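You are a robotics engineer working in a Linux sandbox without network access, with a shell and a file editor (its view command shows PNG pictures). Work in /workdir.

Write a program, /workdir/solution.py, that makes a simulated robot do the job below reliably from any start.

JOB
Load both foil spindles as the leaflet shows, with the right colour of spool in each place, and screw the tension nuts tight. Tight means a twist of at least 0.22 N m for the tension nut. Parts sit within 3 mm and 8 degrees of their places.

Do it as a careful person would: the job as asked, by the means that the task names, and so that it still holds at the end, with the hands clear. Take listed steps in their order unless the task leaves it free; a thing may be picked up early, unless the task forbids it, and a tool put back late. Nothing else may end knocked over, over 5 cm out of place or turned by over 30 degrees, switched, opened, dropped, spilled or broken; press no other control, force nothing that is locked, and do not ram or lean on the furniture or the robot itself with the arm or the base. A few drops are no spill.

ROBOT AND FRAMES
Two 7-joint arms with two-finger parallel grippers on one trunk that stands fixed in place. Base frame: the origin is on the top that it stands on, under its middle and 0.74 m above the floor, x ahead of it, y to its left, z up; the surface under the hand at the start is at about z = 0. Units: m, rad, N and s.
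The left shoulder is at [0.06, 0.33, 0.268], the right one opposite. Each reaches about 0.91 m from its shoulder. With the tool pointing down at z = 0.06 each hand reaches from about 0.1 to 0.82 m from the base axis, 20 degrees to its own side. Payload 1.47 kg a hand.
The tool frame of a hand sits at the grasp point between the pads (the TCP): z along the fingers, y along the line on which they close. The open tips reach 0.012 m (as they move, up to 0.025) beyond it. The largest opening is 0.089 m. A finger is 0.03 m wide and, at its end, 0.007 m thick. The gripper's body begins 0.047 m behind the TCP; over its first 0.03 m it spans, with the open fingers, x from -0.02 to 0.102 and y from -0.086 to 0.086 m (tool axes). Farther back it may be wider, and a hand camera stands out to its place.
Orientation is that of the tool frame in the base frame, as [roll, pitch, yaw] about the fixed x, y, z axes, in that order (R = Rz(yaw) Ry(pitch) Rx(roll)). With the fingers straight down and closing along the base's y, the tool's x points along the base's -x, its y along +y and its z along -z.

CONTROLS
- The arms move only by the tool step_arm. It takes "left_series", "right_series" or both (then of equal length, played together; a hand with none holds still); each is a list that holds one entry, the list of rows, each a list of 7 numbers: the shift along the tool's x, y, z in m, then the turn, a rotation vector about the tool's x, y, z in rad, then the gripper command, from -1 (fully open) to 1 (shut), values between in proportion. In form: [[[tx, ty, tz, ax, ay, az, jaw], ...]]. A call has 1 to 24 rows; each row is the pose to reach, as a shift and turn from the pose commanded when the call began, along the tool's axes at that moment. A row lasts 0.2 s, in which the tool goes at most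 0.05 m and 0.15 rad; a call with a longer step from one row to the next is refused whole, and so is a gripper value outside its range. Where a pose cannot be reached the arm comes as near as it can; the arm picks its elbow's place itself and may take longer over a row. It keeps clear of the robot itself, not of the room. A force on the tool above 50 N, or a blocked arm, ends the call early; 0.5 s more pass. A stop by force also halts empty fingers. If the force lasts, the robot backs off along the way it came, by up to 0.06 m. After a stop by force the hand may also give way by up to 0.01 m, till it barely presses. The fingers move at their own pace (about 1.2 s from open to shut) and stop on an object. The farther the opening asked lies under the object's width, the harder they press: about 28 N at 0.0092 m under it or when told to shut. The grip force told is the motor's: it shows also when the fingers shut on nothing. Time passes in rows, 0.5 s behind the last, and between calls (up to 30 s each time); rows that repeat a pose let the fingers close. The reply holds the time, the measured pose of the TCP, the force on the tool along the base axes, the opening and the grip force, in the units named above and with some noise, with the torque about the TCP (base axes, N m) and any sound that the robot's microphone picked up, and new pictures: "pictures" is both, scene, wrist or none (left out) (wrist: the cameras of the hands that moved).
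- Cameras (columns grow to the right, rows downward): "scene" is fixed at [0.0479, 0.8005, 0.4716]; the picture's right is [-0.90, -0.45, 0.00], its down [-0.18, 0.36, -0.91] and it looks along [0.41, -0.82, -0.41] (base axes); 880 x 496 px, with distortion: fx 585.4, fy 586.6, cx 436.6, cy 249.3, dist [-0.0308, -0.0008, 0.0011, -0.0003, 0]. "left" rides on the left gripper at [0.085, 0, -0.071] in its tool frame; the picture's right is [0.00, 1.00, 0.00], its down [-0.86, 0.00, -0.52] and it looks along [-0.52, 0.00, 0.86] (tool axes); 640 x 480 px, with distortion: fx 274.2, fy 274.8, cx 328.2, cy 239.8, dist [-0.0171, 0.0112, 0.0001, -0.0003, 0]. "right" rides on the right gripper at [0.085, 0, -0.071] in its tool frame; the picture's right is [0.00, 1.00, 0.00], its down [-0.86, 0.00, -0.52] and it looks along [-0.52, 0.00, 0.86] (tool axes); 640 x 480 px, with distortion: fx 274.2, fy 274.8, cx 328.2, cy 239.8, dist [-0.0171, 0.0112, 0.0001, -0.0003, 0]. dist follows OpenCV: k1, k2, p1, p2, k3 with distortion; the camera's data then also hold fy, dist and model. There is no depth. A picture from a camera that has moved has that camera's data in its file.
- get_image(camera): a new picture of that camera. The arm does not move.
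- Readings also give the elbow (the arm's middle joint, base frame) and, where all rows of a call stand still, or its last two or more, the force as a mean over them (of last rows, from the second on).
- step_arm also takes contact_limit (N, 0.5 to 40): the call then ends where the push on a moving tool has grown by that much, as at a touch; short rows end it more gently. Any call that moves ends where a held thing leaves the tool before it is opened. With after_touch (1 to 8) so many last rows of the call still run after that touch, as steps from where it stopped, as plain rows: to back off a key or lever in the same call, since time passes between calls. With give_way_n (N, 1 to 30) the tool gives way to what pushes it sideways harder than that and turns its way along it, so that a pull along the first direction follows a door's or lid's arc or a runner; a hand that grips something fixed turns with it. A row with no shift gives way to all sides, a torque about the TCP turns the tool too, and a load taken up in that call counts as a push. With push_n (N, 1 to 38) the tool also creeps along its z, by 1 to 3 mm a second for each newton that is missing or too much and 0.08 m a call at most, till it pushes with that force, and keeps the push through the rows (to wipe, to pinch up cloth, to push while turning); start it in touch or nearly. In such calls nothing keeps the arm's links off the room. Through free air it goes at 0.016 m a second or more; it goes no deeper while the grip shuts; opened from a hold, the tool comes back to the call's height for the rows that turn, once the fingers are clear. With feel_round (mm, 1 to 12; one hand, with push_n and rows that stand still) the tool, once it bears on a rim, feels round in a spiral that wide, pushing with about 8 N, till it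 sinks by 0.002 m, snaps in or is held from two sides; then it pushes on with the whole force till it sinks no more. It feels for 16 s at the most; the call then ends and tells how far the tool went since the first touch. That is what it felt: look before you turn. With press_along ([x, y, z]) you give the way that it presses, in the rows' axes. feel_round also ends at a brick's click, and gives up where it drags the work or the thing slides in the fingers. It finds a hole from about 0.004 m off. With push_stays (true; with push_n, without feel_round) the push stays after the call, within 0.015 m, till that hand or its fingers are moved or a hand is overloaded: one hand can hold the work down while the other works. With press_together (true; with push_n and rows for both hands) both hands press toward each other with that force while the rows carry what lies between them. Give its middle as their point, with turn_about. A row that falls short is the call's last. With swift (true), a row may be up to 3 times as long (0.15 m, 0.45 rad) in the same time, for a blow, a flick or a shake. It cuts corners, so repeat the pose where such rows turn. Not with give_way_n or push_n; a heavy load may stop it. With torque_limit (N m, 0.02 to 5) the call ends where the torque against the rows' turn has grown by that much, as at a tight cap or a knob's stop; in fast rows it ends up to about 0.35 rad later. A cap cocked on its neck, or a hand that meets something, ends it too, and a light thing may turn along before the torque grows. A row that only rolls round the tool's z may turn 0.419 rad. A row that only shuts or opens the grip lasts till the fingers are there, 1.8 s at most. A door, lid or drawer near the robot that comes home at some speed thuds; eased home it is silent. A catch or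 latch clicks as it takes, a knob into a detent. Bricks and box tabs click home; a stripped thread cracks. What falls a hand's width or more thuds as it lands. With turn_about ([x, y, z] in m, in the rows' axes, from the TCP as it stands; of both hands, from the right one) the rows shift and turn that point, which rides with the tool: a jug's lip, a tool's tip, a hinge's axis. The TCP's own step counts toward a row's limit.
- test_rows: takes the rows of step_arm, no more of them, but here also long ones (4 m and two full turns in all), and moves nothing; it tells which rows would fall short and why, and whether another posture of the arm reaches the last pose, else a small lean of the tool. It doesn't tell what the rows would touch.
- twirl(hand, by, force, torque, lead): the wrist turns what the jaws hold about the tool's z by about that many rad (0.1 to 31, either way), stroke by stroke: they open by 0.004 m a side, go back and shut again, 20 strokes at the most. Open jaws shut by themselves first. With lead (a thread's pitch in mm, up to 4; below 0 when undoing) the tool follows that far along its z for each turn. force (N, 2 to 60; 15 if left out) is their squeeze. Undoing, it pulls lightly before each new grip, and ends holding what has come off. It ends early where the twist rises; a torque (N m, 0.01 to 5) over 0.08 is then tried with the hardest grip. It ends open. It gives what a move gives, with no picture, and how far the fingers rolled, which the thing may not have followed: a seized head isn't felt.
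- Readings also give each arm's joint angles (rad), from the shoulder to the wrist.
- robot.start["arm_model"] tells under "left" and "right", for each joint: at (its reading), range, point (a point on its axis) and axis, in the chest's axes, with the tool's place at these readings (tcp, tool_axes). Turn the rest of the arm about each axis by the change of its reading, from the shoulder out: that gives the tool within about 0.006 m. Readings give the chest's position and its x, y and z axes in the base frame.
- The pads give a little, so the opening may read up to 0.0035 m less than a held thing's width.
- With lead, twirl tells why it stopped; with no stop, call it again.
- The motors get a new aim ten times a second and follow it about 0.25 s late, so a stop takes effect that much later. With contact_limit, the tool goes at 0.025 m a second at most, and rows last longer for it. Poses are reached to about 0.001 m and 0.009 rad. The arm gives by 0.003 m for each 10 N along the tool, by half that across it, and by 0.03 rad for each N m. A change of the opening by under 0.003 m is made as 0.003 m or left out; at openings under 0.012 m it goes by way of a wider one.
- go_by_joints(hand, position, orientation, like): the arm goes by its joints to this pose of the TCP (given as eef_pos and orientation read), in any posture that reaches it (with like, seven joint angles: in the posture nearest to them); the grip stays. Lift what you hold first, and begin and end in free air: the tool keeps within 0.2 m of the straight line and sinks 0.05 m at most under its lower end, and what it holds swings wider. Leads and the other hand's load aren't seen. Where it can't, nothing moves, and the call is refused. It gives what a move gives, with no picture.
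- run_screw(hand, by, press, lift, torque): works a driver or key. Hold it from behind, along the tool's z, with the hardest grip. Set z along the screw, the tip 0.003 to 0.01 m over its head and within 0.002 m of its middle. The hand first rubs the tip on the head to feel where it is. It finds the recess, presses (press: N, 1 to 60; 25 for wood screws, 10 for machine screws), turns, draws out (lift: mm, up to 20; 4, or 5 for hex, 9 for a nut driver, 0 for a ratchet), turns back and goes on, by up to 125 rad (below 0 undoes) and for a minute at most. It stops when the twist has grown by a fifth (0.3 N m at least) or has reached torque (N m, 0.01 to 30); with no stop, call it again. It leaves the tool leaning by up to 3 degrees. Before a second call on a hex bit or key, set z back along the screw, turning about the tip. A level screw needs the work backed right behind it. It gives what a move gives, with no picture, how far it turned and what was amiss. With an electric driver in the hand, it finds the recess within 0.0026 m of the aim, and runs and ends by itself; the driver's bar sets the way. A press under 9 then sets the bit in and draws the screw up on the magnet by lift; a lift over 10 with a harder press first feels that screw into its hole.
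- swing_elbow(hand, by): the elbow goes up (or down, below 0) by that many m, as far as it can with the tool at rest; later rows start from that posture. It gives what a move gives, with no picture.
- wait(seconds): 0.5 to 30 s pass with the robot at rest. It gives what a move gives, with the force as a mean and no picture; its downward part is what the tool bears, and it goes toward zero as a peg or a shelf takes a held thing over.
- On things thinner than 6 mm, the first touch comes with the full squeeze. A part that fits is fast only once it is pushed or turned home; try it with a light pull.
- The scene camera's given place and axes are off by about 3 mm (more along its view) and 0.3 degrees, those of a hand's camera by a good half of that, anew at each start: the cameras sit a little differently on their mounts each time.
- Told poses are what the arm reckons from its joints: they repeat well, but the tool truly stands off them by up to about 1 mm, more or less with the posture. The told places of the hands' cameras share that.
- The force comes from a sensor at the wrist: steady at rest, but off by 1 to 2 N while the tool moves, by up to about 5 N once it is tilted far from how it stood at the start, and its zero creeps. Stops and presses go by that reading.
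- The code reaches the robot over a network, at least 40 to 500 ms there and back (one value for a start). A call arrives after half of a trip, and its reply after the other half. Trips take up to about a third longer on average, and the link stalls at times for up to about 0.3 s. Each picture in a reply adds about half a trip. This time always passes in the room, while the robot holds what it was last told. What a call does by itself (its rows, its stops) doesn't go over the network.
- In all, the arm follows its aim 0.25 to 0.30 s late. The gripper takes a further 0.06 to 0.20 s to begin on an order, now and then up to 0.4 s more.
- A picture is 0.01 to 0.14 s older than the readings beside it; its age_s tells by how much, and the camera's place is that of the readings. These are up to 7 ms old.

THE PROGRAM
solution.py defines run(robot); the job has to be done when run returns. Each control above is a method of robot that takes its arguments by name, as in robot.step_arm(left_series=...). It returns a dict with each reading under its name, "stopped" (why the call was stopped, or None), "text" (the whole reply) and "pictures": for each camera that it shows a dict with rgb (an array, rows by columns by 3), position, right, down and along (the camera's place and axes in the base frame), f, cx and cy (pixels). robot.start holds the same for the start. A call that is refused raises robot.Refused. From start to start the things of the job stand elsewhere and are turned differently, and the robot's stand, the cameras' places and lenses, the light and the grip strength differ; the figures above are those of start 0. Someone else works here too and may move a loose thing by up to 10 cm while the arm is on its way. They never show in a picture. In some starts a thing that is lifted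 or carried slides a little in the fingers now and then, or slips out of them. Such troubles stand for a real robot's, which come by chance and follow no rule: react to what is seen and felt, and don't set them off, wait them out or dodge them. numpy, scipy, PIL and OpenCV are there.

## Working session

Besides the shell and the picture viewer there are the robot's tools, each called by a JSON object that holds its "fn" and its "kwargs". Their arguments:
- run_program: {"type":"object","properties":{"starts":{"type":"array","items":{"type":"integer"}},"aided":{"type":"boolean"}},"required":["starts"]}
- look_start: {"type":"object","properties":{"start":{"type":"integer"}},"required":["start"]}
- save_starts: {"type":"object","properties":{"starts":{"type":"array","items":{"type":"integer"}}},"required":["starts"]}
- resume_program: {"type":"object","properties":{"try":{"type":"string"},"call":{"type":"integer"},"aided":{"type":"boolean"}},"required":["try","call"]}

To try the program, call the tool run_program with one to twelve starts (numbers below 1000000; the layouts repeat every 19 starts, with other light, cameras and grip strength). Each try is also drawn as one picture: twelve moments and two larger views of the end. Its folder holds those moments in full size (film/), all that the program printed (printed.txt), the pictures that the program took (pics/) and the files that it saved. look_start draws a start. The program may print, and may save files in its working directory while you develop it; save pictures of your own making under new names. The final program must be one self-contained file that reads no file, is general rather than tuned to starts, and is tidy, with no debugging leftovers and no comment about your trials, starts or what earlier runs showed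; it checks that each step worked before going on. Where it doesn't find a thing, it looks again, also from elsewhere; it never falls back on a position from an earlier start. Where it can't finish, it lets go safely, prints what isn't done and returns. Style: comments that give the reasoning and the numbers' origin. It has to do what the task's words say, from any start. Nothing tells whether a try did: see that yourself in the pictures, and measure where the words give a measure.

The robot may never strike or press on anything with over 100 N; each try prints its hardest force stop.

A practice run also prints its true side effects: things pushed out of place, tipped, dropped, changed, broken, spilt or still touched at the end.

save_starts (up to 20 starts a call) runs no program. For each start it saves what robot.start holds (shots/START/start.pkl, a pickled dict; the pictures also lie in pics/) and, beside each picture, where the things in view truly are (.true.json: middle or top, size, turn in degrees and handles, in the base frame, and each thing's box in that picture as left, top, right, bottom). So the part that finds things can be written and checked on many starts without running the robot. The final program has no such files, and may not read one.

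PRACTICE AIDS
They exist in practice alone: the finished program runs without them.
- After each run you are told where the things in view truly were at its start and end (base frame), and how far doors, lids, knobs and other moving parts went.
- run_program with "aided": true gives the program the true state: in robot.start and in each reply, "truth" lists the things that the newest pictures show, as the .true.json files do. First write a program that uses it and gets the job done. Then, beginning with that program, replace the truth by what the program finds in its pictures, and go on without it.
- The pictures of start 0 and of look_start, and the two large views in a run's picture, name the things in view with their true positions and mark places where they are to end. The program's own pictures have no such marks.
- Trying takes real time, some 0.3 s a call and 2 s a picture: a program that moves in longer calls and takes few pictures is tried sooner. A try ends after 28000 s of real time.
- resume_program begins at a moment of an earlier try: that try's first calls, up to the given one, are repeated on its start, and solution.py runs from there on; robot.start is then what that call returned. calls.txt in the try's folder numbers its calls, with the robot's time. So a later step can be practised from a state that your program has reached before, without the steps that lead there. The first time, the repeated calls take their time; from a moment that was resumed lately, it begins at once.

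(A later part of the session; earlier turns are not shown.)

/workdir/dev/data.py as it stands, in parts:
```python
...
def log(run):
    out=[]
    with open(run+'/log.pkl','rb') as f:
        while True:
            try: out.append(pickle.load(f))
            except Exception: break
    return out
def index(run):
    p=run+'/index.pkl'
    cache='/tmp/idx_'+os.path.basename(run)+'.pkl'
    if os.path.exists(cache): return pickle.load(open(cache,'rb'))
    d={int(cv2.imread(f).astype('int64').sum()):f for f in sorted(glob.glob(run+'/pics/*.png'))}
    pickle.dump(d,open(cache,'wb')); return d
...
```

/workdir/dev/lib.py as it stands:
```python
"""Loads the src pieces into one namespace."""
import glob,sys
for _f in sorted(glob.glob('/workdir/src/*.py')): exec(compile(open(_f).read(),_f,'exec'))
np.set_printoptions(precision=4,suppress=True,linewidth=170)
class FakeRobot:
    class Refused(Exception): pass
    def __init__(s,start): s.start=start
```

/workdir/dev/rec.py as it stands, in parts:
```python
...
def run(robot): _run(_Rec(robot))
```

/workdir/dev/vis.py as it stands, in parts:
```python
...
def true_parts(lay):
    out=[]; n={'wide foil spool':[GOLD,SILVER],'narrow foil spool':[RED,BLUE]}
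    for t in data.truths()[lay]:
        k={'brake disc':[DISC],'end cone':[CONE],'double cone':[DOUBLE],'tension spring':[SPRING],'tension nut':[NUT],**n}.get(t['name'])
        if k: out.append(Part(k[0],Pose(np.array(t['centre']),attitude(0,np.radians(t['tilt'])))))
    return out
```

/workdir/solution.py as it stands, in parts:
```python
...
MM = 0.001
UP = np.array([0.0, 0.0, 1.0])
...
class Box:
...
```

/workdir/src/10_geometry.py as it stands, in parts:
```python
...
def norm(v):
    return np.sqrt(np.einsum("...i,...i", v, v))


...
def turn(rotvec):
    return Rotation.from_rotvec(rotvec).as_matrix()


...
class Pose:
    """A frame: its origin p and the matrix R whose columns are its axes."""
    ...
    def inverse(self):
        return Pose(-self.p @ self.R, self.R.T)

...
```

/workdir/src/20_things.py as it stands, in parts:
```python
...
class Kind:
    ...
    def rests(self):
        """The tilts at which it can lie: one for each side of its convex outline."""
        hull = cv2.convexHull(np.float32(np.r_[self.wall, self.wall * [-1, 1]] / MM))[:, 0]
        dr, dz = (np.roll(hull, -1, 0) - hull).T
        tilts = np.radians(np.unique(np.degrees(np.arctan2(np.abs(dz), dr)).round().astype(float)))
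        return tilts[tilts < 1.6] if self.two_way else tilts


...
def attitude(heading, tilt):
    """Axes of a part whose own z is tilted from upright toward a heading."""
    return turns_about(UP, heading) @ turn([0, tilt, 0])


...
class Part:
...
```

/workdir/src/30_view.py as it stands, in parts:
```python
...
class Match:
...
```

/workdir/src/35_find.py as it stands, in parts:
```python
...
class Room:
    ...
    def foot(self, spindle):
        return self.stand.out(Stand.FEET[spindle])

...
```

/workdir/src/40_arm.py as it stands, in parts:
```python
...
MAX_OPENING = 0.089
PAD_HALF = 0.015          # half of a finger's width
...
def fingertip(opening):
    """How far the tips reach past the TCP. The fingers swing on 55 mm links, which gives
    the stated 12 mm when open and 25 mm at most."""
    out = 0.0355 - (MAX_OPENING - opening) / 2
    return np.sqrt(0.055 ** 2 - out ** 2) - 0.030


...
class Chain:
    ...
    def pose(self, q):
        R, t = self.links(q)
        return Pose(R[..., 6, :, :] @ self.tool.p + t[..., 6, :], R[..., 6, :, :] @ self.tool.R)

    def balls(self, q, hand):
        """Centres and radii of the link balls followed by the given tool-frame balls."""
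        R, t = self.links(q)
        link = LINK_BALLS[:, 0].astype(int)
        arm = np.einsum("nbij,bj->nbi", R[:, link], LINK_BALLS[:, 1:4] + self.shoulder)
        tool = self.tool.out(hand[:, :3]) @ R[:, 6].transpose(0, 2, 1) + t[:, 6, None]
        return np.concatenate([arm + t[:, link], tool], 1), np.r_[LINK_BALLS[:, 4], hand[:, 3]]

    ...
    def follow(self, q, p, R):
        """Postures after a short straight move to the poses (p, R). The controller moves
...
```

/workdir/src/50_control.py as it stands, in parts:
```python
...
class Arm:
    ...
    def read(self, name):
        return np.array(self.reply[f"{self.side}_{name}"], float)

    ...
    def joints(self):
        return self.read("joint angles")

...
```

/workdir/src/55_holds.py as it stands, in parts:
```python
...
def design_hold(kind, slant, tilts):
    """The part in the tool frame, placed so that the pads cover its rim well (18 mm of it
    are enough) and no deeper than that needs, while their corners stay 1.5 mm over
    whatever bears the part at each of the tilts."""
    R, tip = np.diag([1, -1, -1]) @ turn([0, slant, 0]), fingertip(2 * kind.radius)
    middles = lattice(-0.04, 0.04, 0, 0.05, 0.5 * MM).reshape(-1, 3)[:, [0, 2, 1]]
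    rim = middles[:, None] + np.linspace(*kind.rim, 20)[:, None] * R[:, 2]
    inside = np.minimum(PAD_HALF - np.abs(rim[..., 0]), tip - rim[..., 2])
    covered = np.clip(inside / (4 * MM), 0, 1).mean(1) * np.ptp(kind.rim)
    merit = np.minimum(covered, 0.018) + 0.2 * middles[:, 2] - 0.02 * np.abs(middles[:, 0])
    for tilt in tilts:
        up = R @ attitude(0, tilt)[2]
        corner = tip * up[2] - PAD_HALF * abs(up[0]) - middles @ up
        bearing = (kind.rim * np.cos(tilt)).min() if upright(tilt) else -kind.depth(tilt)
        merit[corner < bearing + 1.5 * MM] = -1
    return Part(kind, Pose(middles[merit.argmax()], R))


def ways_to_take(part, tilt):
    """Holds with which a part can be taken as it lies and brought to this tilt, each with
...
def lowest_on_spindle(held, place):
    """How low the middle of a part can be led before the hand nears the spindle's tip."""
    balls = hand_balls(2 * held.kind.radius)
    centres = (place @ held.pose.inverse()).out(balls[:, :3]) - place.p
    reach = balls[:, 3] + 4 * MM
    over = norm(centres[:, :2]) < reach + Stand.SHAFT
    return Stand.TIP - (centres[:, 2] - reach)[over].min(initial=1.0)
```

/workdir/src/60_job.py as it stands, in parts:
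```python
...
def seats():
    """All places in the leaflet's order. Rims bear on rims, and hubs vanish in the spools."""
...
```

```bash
# front, and its tilt. The lower end cones point their hubs up, the upper ones down.
LEAFLET = ((DISC, DISC, 0), (CONE, CONE, 0), (GOLD, BLUE, 0), (DOUBLE, DOUBLE, 0),
           (RED, SILVER, 0), (CONE, CONE, np.pi), (SPRING, SPRING, 0), (NUT, NUT, 0))

HOVER = 0.06            # from this high the camera shows a part clear of the fingers
OVER_TIP = 0.015        # a part that has slid in the fingers still clears the spindle
LONGEST_FALL = 0.025    # a part may slide down the last bit of its spindle by itself
SEAT_TOLERANCE = 0.0025     # the arm is good to 1 mm, and so is the part's place in the hand
TOUCH = 5               # newtons: well over the 2 N by which the force is off in a move
LOOKOUT = 0.34          # the tool's height for a survey; the leaflet's top is at 0.27
NUT_START = 0.163       # the underside of a nut that is set on its stud
PITCH = 0.00125         # of the M8 stud
TRIES = 12              # per part; a move by somebody else or a set-down each cost one


@dataclass
class Seat:
    """The place of one part: its spindle, its tilt and the height of its middle."""
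    kind: Kind
    spindle: int
    tilt: float
    height: float

    def __str__(self):
        return f"{self.kind.name} on the {('left', 'right')[self.spindle]} spindle"


def seats():
    """All places in the leaflet's order. Rims bear on rims, and hubs vanish in the spools."""
    tops = [Stand.TOP, Stand.TOP]
    for *kinds, tilt in LEAFLET:
        for spindle, kind in enumerate(kinds):
            low, high = np.sort(kind.rim * np.cos(tilt))
            yield Seat(kind, spindle, tilt, NUT_START + NUT.height / 2 if kind is NUT else tops[spindle] - low)
            tops[spindle] += high - low


@dataclass
class Approach:
    """A way for an arm to come straight down to a place: `held` is the part in the tool
    frame, `place` its pose in the room, and `posture` the arm's at the top."""
    cost: float
    arm: Arm
    held: Part
    place: Pose
    posture: np.ndarray


class Job:
    def __init__(self, robot):
        self.robot, self.room = robot, Room()
        self.arms = [Arm(robot, side) for side in HANDS]
        self.rng = np.random.default_rng(0)
        self.parking = {}       # where each arm waits while the other works

    # ---- Getting about ----

    def other(self, arm):
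        return self.arms[arm is self.arms[0]]

    def space(self, arm, hand, work=None, other_at=None):
        """The room for an arm. The other arm is taken to be parked unless told otherwise."""
        other = self.other(arm)
        centres, radii = other.chain.balls((self.parking[other] if other_at is None else other_at)[None],
                                           hand_balls(MAX_OPENING)[::3])
        shoulder = other.chain.shoulder
        solids = [*MAST, *other.chain.column, Rod(shoulder - 0.09 * UP, shoulder + 0.06 * UP, 0.13),
                  self.room.table.walls([shoulder, arm.chain.shoulder]), *self.room.obstacles(work)]
        return Space(arm.chain, hand, solids, (centres[0], radii), 0.08 if self.room.furnished else LOOKOUT)

    def present_space(self, arm):
        hand = hand_balls(arm.width)
        if arm.held:
            hand = np.r_[hand, [[*arm.held.pose.p, np.hypot(arm.held.kind.radius, arm.held.kind.height / 2)]]]
        return self.space(arm, hand, other_at=self.other(arm).joints)

    def travel(self, arm, goal):
        """Go to a posture on a free way. Where the robot refuses a leg or ends it in another
        posture, the rest is planned anew, in shorter legs."""
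        for longest in (4.0, 1.5, 0.6):
            space = self.present_space(arm)
            way = space.route(arm.joints, goal, self.rng)
            if way is None:
                raise Trouble(f"no free way for the {arm.side} arm")
            for q in [q for a, b in zip([arm.joints, *way], way) for q in space.legs(a, b, longest)]:
                try:
                    arm.go(q)
                except self.robot.Refused:
                    break
                self.check_grip(arm)
                if arm.reply["stopped"]:
                    raise Trouble(arm.reply["stopped"])
                if np.abs(arm.joints - q).max() > 0.5:
                    break
            else:
                return
        raise Trouble(f"the {arm.side} arm did not reach its posture")

    def park(self, arm):
        if np.abs(arm.joints - self.parking[arm]).max() > 0.2:
            self.travel(arm, self.parking[arm])

    def choose_parking(self, arm):
        """A folded posture with the fingers down, as far as can be from the stand and the
        other arm, without crowding a wall."""
        q = np.array([[q1, q2, 0, q4, 0, np.pi - q2 - q4, 0] for q1, q2, q4 in product(
            np.linspace(-1.6, 1.6, 17), (-0.3, -0.55, -0.8), (1.8, 2.0, 2.2, 2.4))])
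        other, tools = self.other(arm), arm.chain.pose(q).p
        upright_arm = np.array([0, 0, 0, 0, 0, 0, 0.0])
        clearance = self.space(arm, hand_balls(MAX_OPENING), other_at=upright_arm).clearance(q)
        away = norm(tools - self.room.stand.p) + norm(tools - other.chain.shoulder)
        return q[np.argmax(30 * np.minimum(clearance, 0.02) + away - 9 * (tools[:, 2] < 0.25))]

    # ---- Looking ----

    def hiders(self, arm):
        other = self.other(arm)
        return [*MAST, *arm.chain.column, *other.chain.column, *other.chain.hiders(other.joints)]

    def look(self, arm):
        """A picture from the hand, which also tells how a held part sits in the fingers."""
        view, held = arm.view(self.hiders(arm)), arm.held
        if held:
            # Between the pads a part can only slide in their plane or turn about their normal.
            x, y, z = arm.pose.R.T
            for slide, swing in ((0.003, 0.05), (0.012, 0.35)):
                match = fit_part(view, held.kind, arm.pose @ held.pose,
                                 freedom([slide * x, 0.0007 * y, slide * z], [swing * y]))
                if match.score > max(FOUND, 0.85 * held.evidence):
                    break
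            if match.score > 0.3:
                held.pose = arm.pose.inverse() @ match.pose
            view.hiders.append(Part(held.kind, arm.pose @ held.pose).solid)
        return view

    def survey_from(self, arm):
        view = self.look(arm)
        self.room.survey(view)
        self.room.watch(view)
        return view

    def lookouts(self, arm, places, worth):
        """Postures high over the table, each with the worth of what its camera would show."""
        space, shoulder = self.present_space(arm), arm.chain.shoulder
        for _ in range(50):
            spot = shoulder + self.rng.uniform(0.2, 0.62) * level(self.rng.uniform(-np.pi, np.pi))
            tool = Pose(np.r_[spot[:2], LOOKOUT], tool_axes(self.rng.choice(HEADINGS), self.rng.uniform(0, 0.7)))
            q = arm.chain.postures(tool)
            if len(q):
                effort = arm.chain.awkwardness(q) + 0.4 * np.abs(q - arm.joints).max(1)
                q = q[effort.argmin()]
                if space.clearance(q[None])[0] > 0.012:
                    view = View(self.robot.start["pictures"][arm.side], tool @ arm.mount,
                                Fingers.hiders(tool, arm.width) + self.hiders(arm))
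                    yield worth[self.shown(view, places)].sum() / (3 + effort.min()), arm, q

    def shown(self, view, places):
        return view.shows(places, self.room.leaflet()) & (norm(places - view.camera.p) < SIGHT - 0.04)

    def search(self, done, near=None, views=()):
        """Look from ever new places until `done`. Each is chosen to show as much as it can of
        what has been seen least, above all near a given point."""
        views = list(views)
        for _ in range(12):
            if done(views):
                return
            places = self.room.table.places(0.03, beyond=0.03)
            worth = 0.25 ** sum((self.shown(view, places) for view in views), np.zeros(len(places)))
            if near is not None:
                worth *= np.exp(-norm((places - near)[:, :2]) / 0.2)
            choices = [choice for arm in self.arms for choice in self.lookouts(arm, places, worth)]
            for _, arm, q in sorted(choices, key=lambda choice: -choice[0])[:4]:
                if self.present_space(arm).route(arm.joints, q, self.rng):
                    self.travel(arm, q)
                    views.append(self.survey_from(arm))
                    break

    def first_survey(self):
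        """Find the table, the stand, the leaflet and all sixteen parts."""
        def done(views):
            parts = [part.kind for part in self.room.loose]
            return len(views) >= 6 and all(parts.count(kind) >= wanted.count(kind) for kind in KINDS)

        wanted = [seat.kind for seat in seats()]
        self.search(done, views=[self.survey_from(arm) for arm in self.arms])
        if not self.room.furnished:
            raise Trouble("the stand or the leaflet was not found")
        self.parking = {arm: self.choose_parking(arm) for arm in self.arms}

    # ---- Planning ----

    def path(self, held, place):
        """The tool's first and last pose on its way straight down to a place, and how far
        the part has yet to go from there."""
        tool, rise, fall = place @ held.pose.inverse(), HOVER, 0.0
        if self.room.spindle_at(place.p) is not None:
            rise = max(Stand.TIP + OVER_TIP + held.kind.height / 2 - place.p[2], 0.025)
            fall = max(lowest_on_spindle(held, place) - place.p[2], 0.0)
        return (tool.shifted(rise * UP), tool.shifted(fall * UP)), fall

    def work_space(self, arm, held, place):
        return self.space(arm, hand_balls(2 * held.kind.radius + SLACK), work=place.p)

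    def approach(self, arm, held, places, now, longest_fall=0.0):
        """The best way down to one of these places, or None."""
        if not places:
            return None
        paths, falls = zip(*(self.path(held, place) for place in places))
        if falls[0] > longest_fall:
            return None
        options = self.work_space(arm, held, places[0]).options(paths, now, need=0.004, enough=0.016)
        if not options:
            return None
        # A little chance in the choice, so that a second try differs from the first.
        cost, index, posture = min(options, key=lambda option: option[0] + self.rng.uniform(0, self.doubt))
        return Approach(cost + 20 * falls[0] + self.rng.uniform(0, self.doubt), arm, held, places[index], posture)

    def approach_seat(self, arm, held, seat, now):
        point = self.room.foot(seat.spindle) + seat.height * UP
        return self.approach(arm, held, ways_to_leave(held, point, seat.tilt), now, LONGEST_FALL)

    def approach_table(self, arm, held, tilt, now):
        """A way to set a part down in a free place that both arms reach well."""
        spots = self.room.table.places(0.02, beyond=-0.08)
        solids = [*MAST, *self.room.obstacles()]
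        free = np.min([solid.distance(spots + z * UP) for solid in solids for z in (0, 0.1, 0.2)], 0)
        stretch = np.max([norm(spots - each.chain.shoulder * [1, 1, 0]) for each in self.arms], 0)
        merit = (3 * np.minimum(free, 0.09) - np.maximum(stretch, 0.5)
                 + self.rng.uniform(0, 0.05 * self.doubt, len(spots)))
        for _ in range(4):
            spot = spots[merit.argmax()]
            found = self.approach(arm, held, ways_to_leave(held, spot + held.kind.depth(tilt) * UP, tilt), now)
            if found:
                return found
            merit[norm(spots - spot) < 0.06] = -9
        return None

    @staticmethod
    def tilts_toward(seat):
        return sorted(seat.kind.rests(), key=lambda tilt: abs(tilt - seat.tilt))

    def best_pick(self, parts, tilt, onward):
        """The best way to take one of the parts such that `onward` finds a way to leave it."""
        best = None
        for part in parts:
            for held, places in ways_to_take(part, tilt):
                for arm in self.arms:
                    pick = self.approach(arm, held, places, arm.joints)
                    put = pick and (not best or pick.cost < best.cost) and onward(arm, held, pick.posture)
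                    if put and (not best or pick.cost + put.cost < best.cost):
                        best, pick.cost = pick, pick.cost + put.cost
                if best and best.cost < 1.5:    # easy postures with full clearance
                    return best
        return best

    def plan_pick(self, parts, seat):
        """Take a part so that it can go straight to its seat; failing that, so that it can
        be set down where the other arm reaches it, or turned nearer to the right way up."""
        pick = self.best_pick(parts, seat.tilt, lambda arm, held, q: self.approach_seat(arm, held, seat, q))
        for tilt in self.tilts_toward(seat):
            pick = pick or self.best_pick(parts, tilt, lambda arm, held, q: self.approach_table(arm, held, tilt, q))
        return pick

    # ---- Taking and leaving ----

    def check_grip(self, arm):
        if arm.held and not arm.grips(arm.held.kind):
            kind, arm.held, self.last_seen = arm.held.kind, None, arm.pose.p
            self.room.tumbled.add(kind)
            arm.set_opening(2 * kind.radius + SLACK)
            raise Trouble(f"the {kind.name} is not in the fingers")

    def go_over(self, approach):
        """Bring the hand to the top of an approach, and look from there."""
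        self.park(self.other(approach.arm))
        self.travel(approach.arm, approach.posture)
        return self.look(approach.arm)

    def confirm(self, arm, held, place):
        """The path for a place that has just been measured, if the arm can run it from here."""
        path, fall = self.path(held, place)
        if self.work_space(arm, held, place).sweep(arm.joints[None], [path])[0] < 0 or fall > 1.2 * LONGEST_FALL:
            raise Trouble(f"the way down for the {held.kind.name} is not free")
        return path

    def pick(self, approach):
        arm, held, place, room = approach.arm, approach.held, approach.place, self.room
        kind, self.last_seen = held.kind, place.p
        view = self.go_over(approach)
        # This close look replaces what was known of the part: somebody may have moved it.
        room.loose = [part for part in room.loose if norm(part.pose.p - place.p) > 0.01]
        room.watch(view)
        for part in room.loose:
            agree = part.pose.R[:, 2] @ place.R[:, 2]
            if part.kind is kind and norm(part.pose.p - place.p) < 0.015 and (
                    abs(agree) if kind.two_way else agree) > 0.9:
                break
        else:
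            raise Trouble(f"the {kind.name} is not as it was seen before")
        place = Pose(part.pose.p, turn_onto(place.R[:, 2], np.sign(agree) * part.pose.R[:, 2]) @ place.R)
        top, low = self.confirm(arm, held, place)
        arm.opening = 2 * kind.radius + SLACK
        arm.move(top)
        try:
            if not arm.move(low, step=0.005, contact_limit=TOUCH, pictures="wrist"):
                raise Trouble(f"the fingers met something over the {kind.name}")
            match = fit_part(self.look(arm), kind, place, on_table(0.006))
            if match.score < 0.3 or norm(match.pose.p - place.p) > 0.005:
                raise Trouble(f"the {kind.name} is no longer between the fingers")
            middle = arm.pose.into(match.pose.p) * [1, 0, 1]      # shutting centres it
            arm.set_opening(0)
            room.loose.remove(part)
            arm.held = Part(kind, Pose(middle, held.pose.R), match.score)
            self.check_grip(arm)
        finally:
            arm.move(top, step=0.02)
        self.check_grip(arm)

    def let_go(self, arm):
        kind, arm.held = arm.held.kind, None
        arm.set_opening(2 * kind.radius + SLACK)

    def set_down(self, arm, tilts):
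        """Leave the held part on the table, at the first of these tilts that can be done."""
        approach = next(filter(None, (self.approach_table(arm, arm.held, tilt, arm.joints) for tilt in tilts)), None)
        if not approach:
            raise Trouble(f"there is no place to set the {arm.held.kind.name} down")
        held, place = arm.held, approach.place
        self.room.watch(self.go_over(approach))
        if any(part.solid.distance(place.p) < held.kind.radius + 0.005 for part in self.room.loose):
            raise Trouble("the place for setting down is taken")
        top, low = self.confirm(arm, held, place)
        arm.move(top)
        try:
            arm.move(low.shifted(-0.001 * UP), step=0.005, contact_limit=TOUCH)
            self.check_grip(arm)
            self.let_go(arm)
            self.room.loose.append(Part(held.kind, place))
        finally:
            arm.move(top)

    def lower(self, arm, height):
        """Lead the held part down its spindle until the tool is at this height. Where it
        lands on the tip, the shaft's shoulder or a hub, it feels round for the way on."""
        for _ in range(4):
            arm.shift((height - 0.001 - arm.aim.p[2]) * UP, step=0.005, contact_limit=TOUCH)
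            self.check_grip(arm)
            stuck_at = arm.pose.p[2]
            if stuck_at < height + SEAT_TOLERANCE:
                return
            arm.move(rest=2, push_n=6, feel_round=4, press_along=(-UP @ arm.aim.R).tolist())
            self.check_grip(arm)
            if arm.pose.p[2] > stuck_at - 0.0015:
                break
        raise Trouble(f"the {arm.held.kind.name} sticks {(arm.pose.p[2] - height) / MM:.0f} mm over its seat")

    def thread(self, approach, seat):
        """Put the held part on its spindle. Part and plate are measured in one picture, so
        most of the camera's and the arm's errors drop out."""
        arm, held = approach.arm, approach.held
        if not self.room.measure_stand(self.go_over(approach)):
            self.search(lambda views: views and self.room.measure_stand(views[-1]), near=self.room.stand.p)
            raise Trouble("the stand was not where it had been")
        place = Pose(self.room.foot(seat.spindle) + seat.height * UP, approach.place.R)
        top, low = self.confirm(arm, held, place)
        arm.move(top, top.shifted(-0.01 * UP), rest=1)
        try:
            self.check_grip(arm)
            self.lower(arm, low.p[2])
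            self.let_go(arm)
        finally:
            arm.shift((top.p[2] - arm.aim.p[2]) * UP, rest=1, pictures="wrist")

    def seated(self, arm, seat):
        """Whether the hand's camera shows the part in its seat."""
        view, room = self.look(arm), self.room
        room.measure_stand(view)
        place = Pose(room.foot(seat.spindle) + seat.height * UP, attitude(0, seat.tilt))
        shaft = Rod(room.foot(seat.spindle), room.foot(seat.spindle) + Stand.TIP * UP, Stand.SHAFT)
        match = fit_part(view, seat.kind, place, freedom(np.diag([0.002, 0.002, 0.012])), [shaft])
        if match.score < 0.3 or abs(match.pose.p[2] - seat.height) > 0.006:
            return False
        room.stacks[seat.spindle].append(Part(seat.kind, place))
        return True

    def fetch(self, seat):
        """Get a part for this seat into a hand. Parts that are the right way up come first."""
        def candidates():
            parts = [part for part in self.room.loose if part.kind is seat.kind]
            return [part for part in parts if abs(part.tilt - seat.tilt) < 0.1] or parts

        if not candidates():
            self.search(lambda views: candidates(), near=self.last_seen)
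        if not candidates():
            self.room.tumbled.add(seat.kind)
            raise Trouble(f"no {seat.kind.name} is to be seen")
        approach = self.plan_pick(candidates(), seat)
        if not approach:
            self.search(lambda views: len(views) > 1, near=candidates()[0].pose.p)
            raise Trouble(f"no way to take the {seat.kind.name}")
        self.pick(approach)

    def load(self, seat):
        """One try at filling a seat, from whatever state the last try left."""
        if not any(arm.held for arm in self.arms):
            self.fetch(seat)
        arm = next(arm for arm in self.arms if arm.held)
        approach = self.approach_seat(arm, arm.held, seat, arm.joints)
        if not approach:
            self.set_down(arm, self.tilts_toward(seat))
            raise Trouble(f"the {seat.kind.name} needs another grip")
        self.thread(approach, seat)
        if not self.seated(arm, seat):
            raise Trouble(f"the {seat} is not to be seen in its place")

    # ---- The nuts ----

    def approach_nut(self, held, point):
        """The way down to a nut that leaves the longest stroke for turning it."""
        places, best = ways_to_leave(held, point, 0), None
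        paths = [self.path(held, place)[0] for place in places]
        for arm in self.arms:
            space = self.work_space(arm, held, places[0])
            options = space.options(paths, arm.joints, need=0.004, enough=0.016)[:12]
            if options:
                q, sink = np.array([option[2] for option in options]), paths[0][0].p[2] - paths[0][1].p[2]
                strokes = space.roll_room(q, 1, sink) + space.roll_room(q, -1, sink)
                for (cost, index, posture), stroke in zip(options, strokes):
                    cost += 12 / (stroke + 0.1) + self.rng.uniform(0, self.doubt)
                    if stroke > 0.7 and (not best or cost < best.cost):
                        best = Approach(cost, arm, held, places[index], posture)
        if not best:
            raise Trouble("no room to turn the nut")
        return best

    def screw(self, seat):
        """Run a nut down its stud with a light grip, then tighten it with the full one."""
        nut = self.room.stacks[seat.spindle][-1]
        held = Part(NUT, Pose(np.array([0, 0, fingertip(2 * NUT.radius) - 0.005]), np.diag([1.0, -1, -1])))
        approach = self.approach_nut(held, nut.pose.p)
        arm = approach.arm
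        view = self.go_over(approach)
        self.room.measure_stand(view)
        match = fit_part(view, NUT, nut.pose, on_table(0.003))
        if match.score < 0.3:
            raise Trouble("the nut is not to be seen on its stud")
        place = Pose(match.pose.p, approach.place.R)
        top, low = self.confirm(arm, held, place)
        space, width = self.work_space(arm, held, place), 2 * NUT.radius
        arm.opening = width + 0.011
        arm.move(top)
        try:
            if not arm.move(low, step=0.005, contact_limit=TOUCH):
                raise Trouble("the fingers met something over the nut")
            turned, free = 0.0, True
            while free and turned < 55:
                arm.roll(-space.roll_room(arm.joints[None], -1)[0], then=width - 0.0045)
                before = arm.aim
                stroke = space.roll_room(arm.joints[None], 1)[0]
                if stroke < 0.5:
                    raise Trouble("no room to turn the nut")
                free = arm.roll(stroke, lead=PITCH, then=width + 0.011, torque_limit=0.15)
                turned += stroke if free else turn_vector(before.R.T @ arm.aim.R)[2] % (2 * np.pi)
            nut.pose = nut.pose.shifted(-turned * PITCH / (2 * np.pi) * UP)
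            print("turned", turned)
            for torque in (0.33, 0.26):
                arm.set_opening(width + 0.011)
                arm.roll(-min(space.roll_room(arm.joints[None], -1)[0], 0.8), then=0)
                if not arm.roll(0.6, rate=0.025, torque_limit=torque):
                    break
            else:
                raise Trouble("the nut does not get tight")
        finally:
            arm.set_opening(width + SLACK)
            arm.shift((top.p[2] - arm.aim.p[2]) * UP, rest=1, pictures="wrist")

    # ---- All together ----

    def persist(self, step, seat):
        for attempt in range(TRIES):
            self.doubt = 0.05 + 0.4 * attempt
            try:
                return step(seat)
            except (Trouble, self.robot.Refused) as trouble:
                print(f"{seat}: {trouble}")
        raise Trouble(f"gave up on the {seat}")

    def run(self):
        self.last_seen, self.doubt = None, 0.05
        todo = list(seats())
        try:
            self.first_survey()
            while todo:
                self.persist(self.load, todo[0])
                if todo[0].kind is NUT:
                    self.persist(self.screw, todo[0])
                todo.pop(0)
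        except Trouble as trouble:
            print(f"Stopping: {trouble}. Not done: {', '.join(map(str, todo))}.")
        for arm in self.parking:
            try:
                if arm.held:
                    self.set_down(arm, arm.held.kind.rests())
                self.park(arm)
            except (Trouble, self.robot.Refused) as trouble:
                print(f"While clearing the {arm.side} hand: {trouble}")


def run(robot):
    Job(robot).run()
E
python3 - <<'E'
def sub(f,a,b):
    s=open(f).read(); assert s.count(a)==1,(f,a,s.count(a)); open(f,'w').write(s.replace(a,b))
f='src/40_arm.py'
sub(f,'def legs(self, a, b):','def legs(self, a, b, longest):')
sub(f,'''        if bulge < 0.12 and p[:, 2].min() > p[[0, -1], 2].min() - 0.03:
            return [b]
        return self.legs(a, (a + b) / 2) + self.legs((a + b) / 2, b)''','''        if bulge < 0.12 and p[:, 2].min() > p[[0, -1], 2].min() - 0.03 and np.abs(b - a).max() < longest:
            return [b]
        return self.legs(a, (a + b) / 2, longest) + self.legs((a + b) / 2, b, longest)''')
f='src/50_control.py'
s=open(f).read()
a=s.index('        jaw = float(np.clip'); b=s.index('    def shift(')
s=s[:a]+'''        for first in range(0, len(poses), 24):
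            rows = [(*self.aim.into(pose.p), *turn_vector(self.aim.R.T @ pose.R), self.opening)
                    for pose in poses[first:first + 24]]
            if not self.play(rows, **options):
                return False
        return True

    def play(self, rows, **options):
        """Run rows of a shift, a turn and an opening. Tells whether they ran unstopped."""
        series = [[*map(float, row[:6]), float(1 - 2 * row[6] / MAX_OPENING)] for row in rows]
        self.reply = self.robot.step_arm(**{f"{self.side}_series": [series]}, **options)
        if self.reply["stopped"] or "push_n" in options:
            self.aim = self.pose
        else:
            self.aim = self.aim @ Pose(np.array(rows[-1][:3]), turn(rows[-1][3:6]))
            self.opening = rows[-1][6]
        return not self.reply["stopped"]

    def roll(self, angle, rate=0.4, lead=0.0, then=None, **options):
        """Roll about the tool's z, going ahead by `lead` a turn, and `then` set the opening."""
        angles = np.linspace(0, angle, int(abs(angle) / rate) + 2)[1:]
        rows = [(0, 0, lead * a / (2 * np.pi), 0, 0, a, self.opening) for a in angles]
        return self.play(rows if then is None else [*rows, (*rows[-1][:6], then)], **options)

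'''+s[b:]
open(f,'w').write(s)
E
cat > dev/rooms.py <<'E'
"""Builds each layout's Room from the old survey pictures."""
from vis import *
from data import *
import pickle
out={}
for r in SURVEYS:
    lay=startno(r)%19; room=Room()
    for v in survey_views(r):
        st=log(r)[0][2]; A=[Arm(FakeRobot(st),s) for s in HANDS]; o=A[v.side=='left']
        v.hiders+=[*A[0].chain.column,*A[1].chain.column,*o.chain.hiders(np.array(v.reply[o.side+'_joint angles']))]
        room.survey(v); room.watch(v)
    c=[sum(p.kind is k for p in room.loose) for k in KINDS]; print(startno(r),lay,c,'' if c==[2,4,2,1,1,1,1,2,2] else 'ODD',sorted(round(p.tilt) for p in room.loose if not p.kind.two_way),flush=True)
    b=room.table.box
    out[startno(r)]=dict(run=r,table=(b.pose.p,b.pose.R,b.half),fix=[(m.pose.p,m.pose.R) for m in room.fixtures.values()],parts=[(KINDS.index(p.kind),p.pose.p,p.pose.R,p.evidence) for p in room.loose])
pickle.dump(out,open('rooms.pkl','wb'))
E
cd dev; time python3 rooms.py
```

```text
20 1 [2, 4, 2, 1, 1, 1, 1, 2, 2]  [0, 0, 0, 0, 3, 3]
21 2 [2, 4, 2, 1, 1, 1, 1, 2, 2]  [0, 0, 0, 0, 3, 3]
22 3 [2, 4, 2, 1, 1, 1, 1, 2, 2]  [0, 0, 0, 0, 3, 3]
23 4 [2, 4, 2, 1, 1, 1, 1, 2, 2]  [0, 0, 0, 0, 3, 3]
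24 5 [2, 4, 2, 1, 1, 1, 1, 2, 2]  [0, 0, 0, 0, 3, 3]
25 6 [2, 4, 2, 1, 1, 1, 1, 2, 2]  [0, 0, 0, 0, 3, 3]
26 7 [2, 4, 2, 1, 1, 1, 1, 2, 2]  [0, 0, 0, 0, 3, 3]
27 8 [2, 4, 2, 1, 1, 1, 1, 2, 2]  [0, 0, 0, 0, 3, 3]
28 9 [2, 4, 2, 1, 0, 1, 1, 2, 2] ODD [0, 0, 0, 0, 3, 3]
29 10 [2, 3, 1, 1, 1, 1, 1, 1, 2] ODD [0, 0, 0, 0, 3]
30 11 [2, 4, 2, 1, 1, 1, 1, 2, 2]  [0, 0, 0, 0, 3, 3]
31 12 [2, 4, 2, 1, 1, 1, 1, 2, 2]  [0, 0, 0, 0, 3, 3]
32 13 [2, 4, 2, 1, 1, 1, 1, 2, 2]  [0, 0, 0, 0, 3, 3]
33 14 [2, 4, 2, 1, 1, 1, 1, 2, 2]  [0, 0, 0, 0, 3, 3]
34 15 [2, 4, 2, 1, 1, 1, 1, 2, 2]  [0, 0, 0, 0, 3, 3]
35 16 [2, 4, 2, 1, 0, 1, 1, 2, 2] ODD [0, 0, 0, 0, 3, 3]
36 17 [2, 4, 2, 1, 1, 1, 1, 2, 2]  [0, 0, 0, 0, 3, 3]
37 18 [2, 4, 2, 1, 1, 1, 1, 2, 2]  [0, 0, 0, 0, 3, 3]
38 0 [2, 4, 2, 1, 1, 1, 1, 2, 2]  [0, 0, 0, 0, 3, 3]
39 1 [2, 4, 2, 1, 1, 1, 1, 2, 2]  [0, 0, 0, 0, 3, 3]
41 3 [2, 4, 2, 1, 1, 1, 1, 2, 2]  [0, 0, 0, 0, 3, 3]
43 5 [2, 4, 2, 1, 1, 1, 1, 2, 2]  [0, 0, 0, 0, 3, 3]
44 6 [2, 4, 2, 1, 1, 1, 1, 2, 2]  [0, 0, 0, 0, 3, 3]
48 10 [2, 3, 1, 1, 1, 1, 1, 1, 2] ODD [0, 0, 0, 0, 3]
49 11 [2, 4, 2, 1, 1, 1, 1, 2, 2]  [0, 0, 0, 0, 3, 3]
54 16 [2, 4, 2, 1, 0, 1, 1, 2, 2] ODD [0, 0, 0, 0, 3, 3]
real	1m51.150s
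user	2m28.042s
sys	0m1.123s
```

```bash
cd /workdir/dev; cat > dry.py <<'E'
"""Kinematic dry run of the planner on the stored rooms (no pictures)."""
import os; os.environ['OMP_NUM_THREADS']=os.environ['OPENBLAS_NUM_THREADS']='1'
import lib,pickle,time,sys
from vis import *
from data import *
ROOMS=pickle.load(open('rooms.pkl','rb'))
lib.fit_part=lambda view,kind,pose,*a,**k: Match(pose,0.6,1,100)
class Sim(FakeRobot):
    def setup(s,job): s.job=job; s.state=dict(s.start); s.state['pictures']={}; s.t=0; s.turned=0; s.calls=0
    def out(s,arm,q,stopped=None):
        p=arm.chain.pose(q); h=arm.side; s.calls+=1
        s.state.update({h+'_joint angles':q,h+'_eef_pos':p.p,h+'_orientation':Rotation.from_matrix(p.R).as_euler('xyz'),'stopped':stopped}); return dict(s.state)
    def go_by_joints(s,hand,position,orientation,like):
        arm=s.job.arms[hand=='right']; s.t+=1.5+np.abs(arm.joints-like).max()*0.7; return s.out(arm,np.array(like))
    def wait(s,seconds): s.t+=seconds; return dict(s.state)
    def step_arm(s,left_series=None,right_series=None,torque_limit=None,**kw):
        arm=s.job.arms[left_series is None]; q=arm.joints[None]; s.t+=0.9; last=0
        for row in (left_series or right_series)[0]:
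            T=arm.aim@Pose(np.array(row[:3]),turn(row[3:6])); s.t+=0.2
            for _ in range(2): q,ok=arm.chain.follow(q,T.p[None],T.R[None])
            w=(1-row[6])/2*MAX_OPENING
            if w<1e-6: w=2*s.job.kind.radius
            s.state[arm.side+'_gripper_width']=w
            if torque_limit:
                s.turned+=row[5]-last; last=row[5]
                if s.turned>38.5: return s.out(arm,q[0],'the torque grew')
        return s.out(arm,q[0])
class Dry(Job):
    def look(s,arm): return None
    def search(s,*a,**k): pass
    def survey_from(s,arm): pass
    def load(s,seat):
        s.kind=seat.kind; s.robot.turned=0; return super().load(seat)
    def pick(s,a):
        s.keep=list(s.room.loose); s.note('^',a); super().pick(a)
    def thread(s,a,seat): s.note('v',a); super().thread(a,seat)
    def seated(s,arm,seat):
        s.room.stacks[seat.spindle].append(Part(seat.kind,Pose(s.room.foot(seat.spindle)+seat.height*UP,attitude(0,seat.tilt)))); return True
    def approach_nut(s,*a):
        a=super().approach_nut(*a); s.note('N',a); return a
    def note(s,t,a):
        lean=np.degrees(np.arcsin((a.place@a.held.pose.inverse()).R[2,0]))
        s.line+=f" {a.arm.side[0]}{lean:.0f}/{a.cost:.1f}" if t=='^' else f" N{a.cost:.1f}" if t=='N' else ''
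def make(n):
    d=ROOMS[n]; sim=Sim(log(d['run'])[0][2]); job=Dry(sim); sim.setup(job); room=job.room; job.line=''; job.keep=None
    room.table.box=Box(Pose(*d['table'][:2]),d['table'][2])
    room.fixtures={k:Match(Pose(*f)) for k,f in zip((Stand,Leaflet),d['fix'])}
    room.loose=[Part(KINDS[k],Pose(p,R),e) for k,p,R,e in d['parts']]
    for p in true_parts(n%19):
        if all(norm(p.pose.p-o.pose.p)>0.02 for o in room.loose):
            if p.kind is GOLD: p.kind=SILVER
            room.loose.append(p)
    def watch(v):
        if job.keep: room.loose=job.keep; job.keep=None
    room.watch=watch; room.measure_stand=lambda v:True
    return sim,job
if __name__=='__main__':
  for n in map(int,sys.argv[1:]):
    sim,job=make(n); t=time.time(); print('==',n,n%19); job.run(); print(job.line,'| cpu %.0f sim %.0f calls %d'%(time.time()-t,sim.t,sim.calls),[q[[0,1,3]].round(1).tolist() for q in job.parking.values()],flush=True)
E
cat > t18.py <<'E'
from lib import *
for s in list(seats())[::2]+list(seats())[5:10:4]:
    print('%-15s z %.0f rests %s'%(s.kind.name,s.height*1e3,np.degrees(s.kind.rests()).round()),end=' ')
    for held,places in ways_to_take(Part(s.kind,Pose(np.zeros(3),attitude(0,s.tilt))),s.tilt):
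        T=places[0]@held.pose.inverse(); lean=np.arcsin(T.R[2,0]); c=T.out([-PAD_HALF*(1 if lean>-0.01 else -1),0,fingertip(2*s.kind.radius)])
        print('| %.0f h%.1f s%.1f f%.0f'%(np.degrees(lean),(c[2]+s.kind.height/2)*1e3,-c[0]*1e3,max(0,lowest_on_spindle(held,places[0])-s.height)*1e3),end=' ')
    print()
E
python3 t18.py; python3 dry.py 21
```

```text
brake disc      z 21 rests [ 0. 90.] | 33 h18.6 s26.7 f7 | 0 h1.9 s15.0 f90 | 58 h6.0 s29.9 f0 | 17 h25.4 s21.9 f66 | 46 h12.2 s29.1 f0 | -30 h19.9 s-25.9 f0 | -43 h13.7 s-28.6 f0 
end cone        z 37 rests [  0.  92. 132. 180.] | 33 h24.9 s26.9 f0 | 0 h37.3 s15.0 f45 | 58 h12.2 s30.3 f0 | 17 h31.8 s22.0 f50 | 46 h18.5 s29.4 f0 | -30 h26.3 s-26.2 f0 | -43 h20.0 s-28.9 f0 
gold spool      z 61 rests [ 0. 90.] | 33 h21.2 s13.0 f0 | 0 h30.4 s15.0 f43 | 58 h22.2 s4.0 f0 | 17 h25.3 s15.8 f48 | 46 h21.2 s7.6 f0 | -30 h22.0 s-13.9 f1 | -43 h21.7 s-8.5 f0 
double cone     z 91 rests [ 0. 47. 90.] | 33 h30.9 s26.9 f0 | 0 h13.8 s15.0 f20 | 58 h18.2 s30.3 f0 | 17 h37.8 s22.0 f0 | 46 h24.5 s29.4 f0 | -30 h32.3 s-26.2 f0 | -43 h26.0 s-28.9 f0 
red spool       z 111 rests [ 0. 90.] | 33 h3.0 s10.1 f0 | 0 h9.9 s15.0 f4 | 58 h2.1 s3.8 f0 | 17 h5.7 s12.8 f7 | 46 h1.7 s7.1 f0 | -30 h3.1 s-10.4 f0 | -43 h1.7 s-7.5 f0 
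end cone        z 125 rests [  0.  92. 132. 180.] | 33 h13.6 s1.1 f0 | 0 h13.8 s15.0 f0 | 58 h13.5 s29.5 f0 | 17 h13.6 s2.9 f0 | 46 h13.7 s-0.1 f0 | -30 h13.7 s-1.0 f0 | -43 h20.0 s-28.9 f0 
tension spring  z 146 rests [ 0. 90.] | 33 h1.6 s1.1 f0 | 0 h1.6 s15.0 f0 | 58 h1.6 s-1.2 f0 | 17 h1.6 s2.1 f0 | 46 h1.6 s-0.1 f0 | -30 h1.5 s-0.9 f0 | -43 h1.6 s-0.4 f0 
tension nut     z 171 rests [  0.  38.  92. 180.] | 33 h21.3 s26.5 f0 | 0 h7.5 s15.0 f0 | 58 h8.8 s29.6 f0 | 17 h7.6 s3.0 f0 | 46 h15.0 s28.8 f0 | -30 h22.6 s-25.8 f0 | -43 h16.5 s-28.4 f0 
blue spool      z 51 rests [ 0. 90.] | 33 h3.0 s10.1 f4 | 0 h9.9 s15.0 f64 | 58 h2.1 s3.8 f0 | 17 h5.7 s12.8 f67 | 46 h1.7 s7.1 f3 | -30 h3.1 s-10.4 f20 | -43 h1.7 s-7.5 f0 
silver spool    z 101 rests [ 0. 90.] | 33 h21.2 s13.0 f0 | 0 h30.4 s15.0 f3 | 58 h22.2 s4.0 f0 | 17 h25.3 s15.8 f8 | 46 h21.2 s7.6 f0 | -30 h22.0 s-13.9 f0 | -43 h21.7 s-8.5 f0 
== 21 2
turned 38.66666666666667
turned 38.66666666666667
 l33/1.0 l33/0.8 l33/0.5 l33/0.7 r33/0.8 r33/0.4 r33/0.5 r33/0.4 r33/0.6 r33/0.6 r33/0.3 r33/0.7 r33/0.6 r-30/0.9 l33/1.0 N2.2 r33/0.9 N2.2 | cpu 15 sim 549 calls 255 [[-1.0, -0.8, 1.8], [-1.6, -0.8, 1.8]]
```

```bash
cd /workdir; sed -i 's/+ 0.2 \* middles\[:, 2\] - 0.02 \* np.abs/+ 0.03 * middles[:, 2] - 0.005 * np.abs/' src/55_holds.py; cd dev; python3 t18.py; (python3 dry.py 20 21 22 23 24 25 26 27 28 > /tmp/d1 2>&1 & python3 dry.py 29 30 31 32 33 34 35 36 37 38 > /tmp/d2 2>&1; wait); cat /tmp/d1 /tmp/d2 | grep -v turned | uniq -c | cut -c6-330
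```

```text
brake disc      z 21 rests [ 0. 90.] | 33 h1.6 s1.4 f13 | 0 h1.9 s15.0 f90 | 58 h1.5 s-0.9 f0 | 17 h1.5 s2.6 f90 | 46 h1.8 s0.2 f22 | -30 h1.5 s-0.9 f95 | -43 h1.8 s-0.4 f0 
end cone        z 37 rests [  0.  92. 132. 180.] | 33 h1.6 s0.4 f3 | 0 h1.8 s15.0 f80 | 58 h1.6 s-0.8 f0 | 17 h1.6 s2.9 f80 | 46 h1.7 s-0.3 f12 | -30 h1.6 s-0.9 f85 | -43 h1.7 s-0.2 f0 
gold spool      z 61 rests [ 0. 90.] | 33 h21.2 s13.0 f0 | 0 h30.4 s15.0 f43 | 58 h22.2 s4.0 f0 | 17 h25.3 s15.8 f48 | 46 h21.2 s7.6 f0 | -30 h22.0 s-13.9 f1 | -43 h21.7 s-8.5 f0 
double cone     z 91 rests [ 0. 47. 90.] | 33 h13.5 s1.3 f0 | 0 h13.8 s15.0 f20 | 58 h13.7 s-0.5 f0 | 17 h13.6 s2.1 f20 | 46 h13.7 s0.2 f0 | -30 h13.6 s-1.5 f25 | -43 h13.7 s-0.3 f0 
red spool       z 111 rests [ 0. 90.] | 33 h2.5 s9.8 f0 | 0 h9.4 s15.0 f4 | 58 h1.8 s3.4 f0 | 17 h5.7 s12.8 f7 | 46 h1.7 s6.4 f0 | -30 h3.1 s-10.4 f0 | -43 h1.7 s-7.5 f0 
end cone        z 125 rests [  0.  92. 132. 180.] | 33 h13.6 s1.1 f0 | 0 h13.8 s15.0 f0 | 58 h13.6 s-0.6 f0 | 17 h13.6 s2.9 f0 | 46 h13.7 s-0.1 f0 | -30 h13.7 s-1.0 f0 | -43 h13.7 s0.2 f0 
tension spring  z 146 rests [ 0. 90.] | 33 h1.6 s1.1 f0 | 0 h1.6 s15.0 f0 | 58 h1.6 s-1.2 f0 | 17 h1.6 s2.1 f0 | 46 h1.6 s-0.1 f0 | -30 h1.5 s-0.9 f0 | -43 h1.6 s-0.4 f0 
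tension nut     z 171 rests [  0.  38.  92. 180.] | 33 h7.8 s0.4 f0 | 0 h7.5 s15.0 f0 | 58 h7.7 s-1.5 f0 | 17 h7.6 s3.0 f0 | 46 h7.7 s-0.3 f0 | -30 h7.5 s-0.9 f0 | -43 h7.7 s-0.4 f0 
blue spool      z 51 rests [ 0. 90.] | 33 h2.5 s9.8 f5 | 0 h9.4 s15.0 f64 | 58 h1.8 s3.4 f0 | 17 h5.7 s12.8 f67 | 46 h1.7 s6.4 f3 | -30 h3.1 s-10.4 f20 | -43 h1.7 s-7.5 f0 
silver spool    z 101 rests [ 0. 90.] | 33 h21.2 s13.0 f0 | 0 h30.4 s15.0 f3 | 58 h22.2 s4.0 f0 | 17 h25.3 s15.8 f8 | 46 h21.2 s7.6 f0 | -30 h22.0 s-13.9 f0 | -43 h21.7 s-8.5 f0 
 1 == 20 1
 1 Traceback (most recent call last):
 1   File "/workdir/dev/dry.py", line 59, in <module>
 1     sim,job=make(n); t=time.time(); print('==',n,n%19); job.run(); print(job.line,'| cpu %.0f sim %.0f calls %d'%(time.time()-t,sim.t,sim.calls),[q[[0,1,3]].round(1).tolist() for q in job.parking.values()],flush=True)
 1                                                         ~~~~~~~^^
 1   File "/workdir/src/60_job.py", line 499, in run
 1     self.persist(self.load, todo[0])
 1     ~~~~~~~~~~~~^^^^^^^^^^^^^^^^^^^^
 1   File "/workdir/src/60_job.py", line 488, in persist
 1     return step(seat)
 1   File "/workdir/dev/dry.py", line 33, in load
 1                                                ~~~~~~~~~~~~^^^^^^
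 1   File "/workdir/src/60_job.py", line 411, in load
 1     self.fetch(seat)
 1     ~~~~~~~~~~^^^^^^
 1   File "/workdir/src/60_job.py", line 402, in fetch
 1     approach = self.plan_pick(candidates(), seat)
 1   File "/workdir/src/60_job.py", line 266, in plan_pick
 1     pick = pick or self.best_pick(parts, tilt, lambda arm, held, q: self.approach_table(arm, held, tilt, q))
 1                    ~~~~~~~~~~~~~~^^^^^^^^^^^^^^^^^^^^^^^^^^^^^^^^^^^^^^^^^^^^^^^^^^^^^^^^^^^^^^^^^^^^^^^^^^^
 1   File "/workdir/src/60_job.py", line 254, in best_pick
 1     put = pick and (not best or pick.cost < best.cost) and onward(arm, held, pick.posture)
 1                                                            ~~~~~~^^^^^^^^^^^^^^^^^^^^^^^^^
 1   File "/workdir/src/60_job.py", line 266, in <lambda>
 1     pick = pick or self.best_pick(parts, tilt, lambda arm, held, q: self.approach_table(arm, held, tilt, q))
 1                                                                     ~~~~~~~~~~~~~~~~~~~^^^^^^^^^^^^^^^^^^^^
 1   File "/workdir/src/60_job.py", line 233, in approach_table
 1     merit = (3 * np.minimum(free, 0.09) - np.maximum(stretch, 0.5)
 1              ~~~~~~~~~~~~~~~~~~~~~~~~~~~~~~~~~~~~~~~~~~~~~~~~~~~~~
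 1              + self.rng.uniform(0, 0.05 * self.doubt, len(spots)))
 1              ^~~~~~~~~~~~~~~~~~~~~~~~~~~~~~~~~~~~~~~~~~~~~~~~~~~~
 1 ValueError: operands could not be broadcast together with shapes (32,53) (32,) 
 1 == 29 10
 1 brake disc on the left spindle: no free way for the right arm
 2 end cone on the right spindle: no free way for the right arm
 1 Traceback (most recent call last):
 1   File "/workdir/dev/dry.py", line 59, in <module>
 1     sim,job=make(n); t=time.time(); print('==',n,n%19); job.run(); print(job.line,'| cpu %.0f sim %.0f calls %d'%(time.time()-t,sim.t,sim.calls),[q[[0,1,3]].round(1).tolist() for q in job.parking.values()],flush=True)
 1                                                         ~~~~~~~^^
 1   File "/workdir/src/60_job.py", line 499, in run
 1     self.persist(self.load, todo[0])
 1     ~~~~~~~~~~~~^^^^^^^^^^^^^^^^^^^^
 1   File "/workdir/src/60_job.py", line 488, in persist
 1     return step(seat)
 1   File "/workdir/dev/dry.py", line 33, in load
 1                                                ~~~~~~~~~~~~^^^^^^
 1   File "/workdir/src/60_job.py", line 411, in load
 1     self.fetch(seat)
 1     ~~~~~~~~~~^^^^^^
 1   File "/workdir/src/60_job.py", line 402, in fetch
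 1     approach = self.plan_pick(candidates(), seat)
 1   File "/workdir/src/60_job.py", line 266, in plan_pick
 1     pick = pick or self.best_pick(parts, tilt, lambda arm, held, q: self.approach_table(arm, held, tilt, q))
 1                    ~~~~~~~~~~~~~~^^^^^^^^^^^^^^^^^^^^^^^^^^^^^^^^^^^^^^^^^^^^^^^^^^^^^^^^^^^^^^^^^^^^^^^^^^^
 1   File "/workdir/src/60_job.py", line 254, in best_pick
 1     put = pick and (not best or pick.cost < best.cost) and onward(arm, held, pick.posture)
 1                                                            ~~~~~~^^^^^^^^^^^^^^^^^^^^^^^^^
 1   File "/workdir/src/60_job.py", line 266, in <lambda>
 1     pick = pick or self.best_pick(parts, tilt, lambda arm, held, q: self.approach_table(arm, held, tilt, q))
 1                                                                     ~~~~~~~~~~~~~~~~~~~^^^^^^^^^^^^^^^^^^^^
 1   File "/workdir/src/60_job.py", line 233, in approach_table
 1     merit = (3 * np.minimum(free, 0.09) - np.maximum(stretch, 0.5)
 1              ~~~~~~~~~~~~~~~~~~~~~~~~~~~~~~~~~~~~~~~~~~~~~~~~~~~~~
 1              + self.rng.uniform(0, 0.05 * self.doubt, len(spots)))
 1              ^~~~~~~~~~~~~~~~~~~~~~~~~~~~~~~~~~~~~~~~~~~~~~~~~~~~
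 1 ValueError: operands could not be broadcast together with shapes (32,53) (32,) 
```

```bash
cd /workdir; cat > dev/sub.py <<'E'
def sub(f,a,b):
    f='/workdir/'+f if not f.startswith('/') else f
    s=open(f).read(); assert s.count(a)==1,(f,a,s.count(a)); open(f,'w').write(s.replace(a,b))
G,T,V,F,A,C,H,J=['src/%s.py'%n for n in '10_geometry 20_things 30_view 35_find 40_arm 50_control 55_holds 60_job'.split()]
def between(f,a,b,new):
    f='/workdir/'+f; s=open(f).read(); assert s.count(a)==1,(a,s.count(a)); i=s.index(a); j=s.index(b,i+1) if b else len(s); open(f,'w').write(s[:i]+new+s[j:])
E
cat > dev/dryall.sh <<'E'
cd /workdir/dev; (python3 dry.py 20 21 22 23 24 25 26 27 28 30 > /tmp/d1 2>&1 & python3 dry.py 29 31 32 33 34 35 36 37 38 > /tmp/d2 2>&1; wait); cat /tmp/d1 /tmp/d2 | grep -v '^turned\|^  ' | uniq -c | cut -c6-260
E
cd dev; python3 - <<'E'
from sub import *
sub(J,'self.room.table.places(0.02, beyond=-0.08)','self.room.table.places(0.02, beyond=-0.08).reshape(-1, 3)')
sub(H,'np.minimum(PAD_HALF - np.abs(rim[..., 0]), tip - rim[..., 2])','np.minimum(PAD_HALF - MM - np.abs(rim[..., 0]), tip - rim[..., 2])')
sub(H,'reach = balls[:, 3] + 4 * MM','reach = balls[:, 3] + 6 * MM')
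E
bash dryall.sh
```

```text
Still running in the background as job /tmp/bash_jobs.1000/8dda02d67064 (pid 3071).
```

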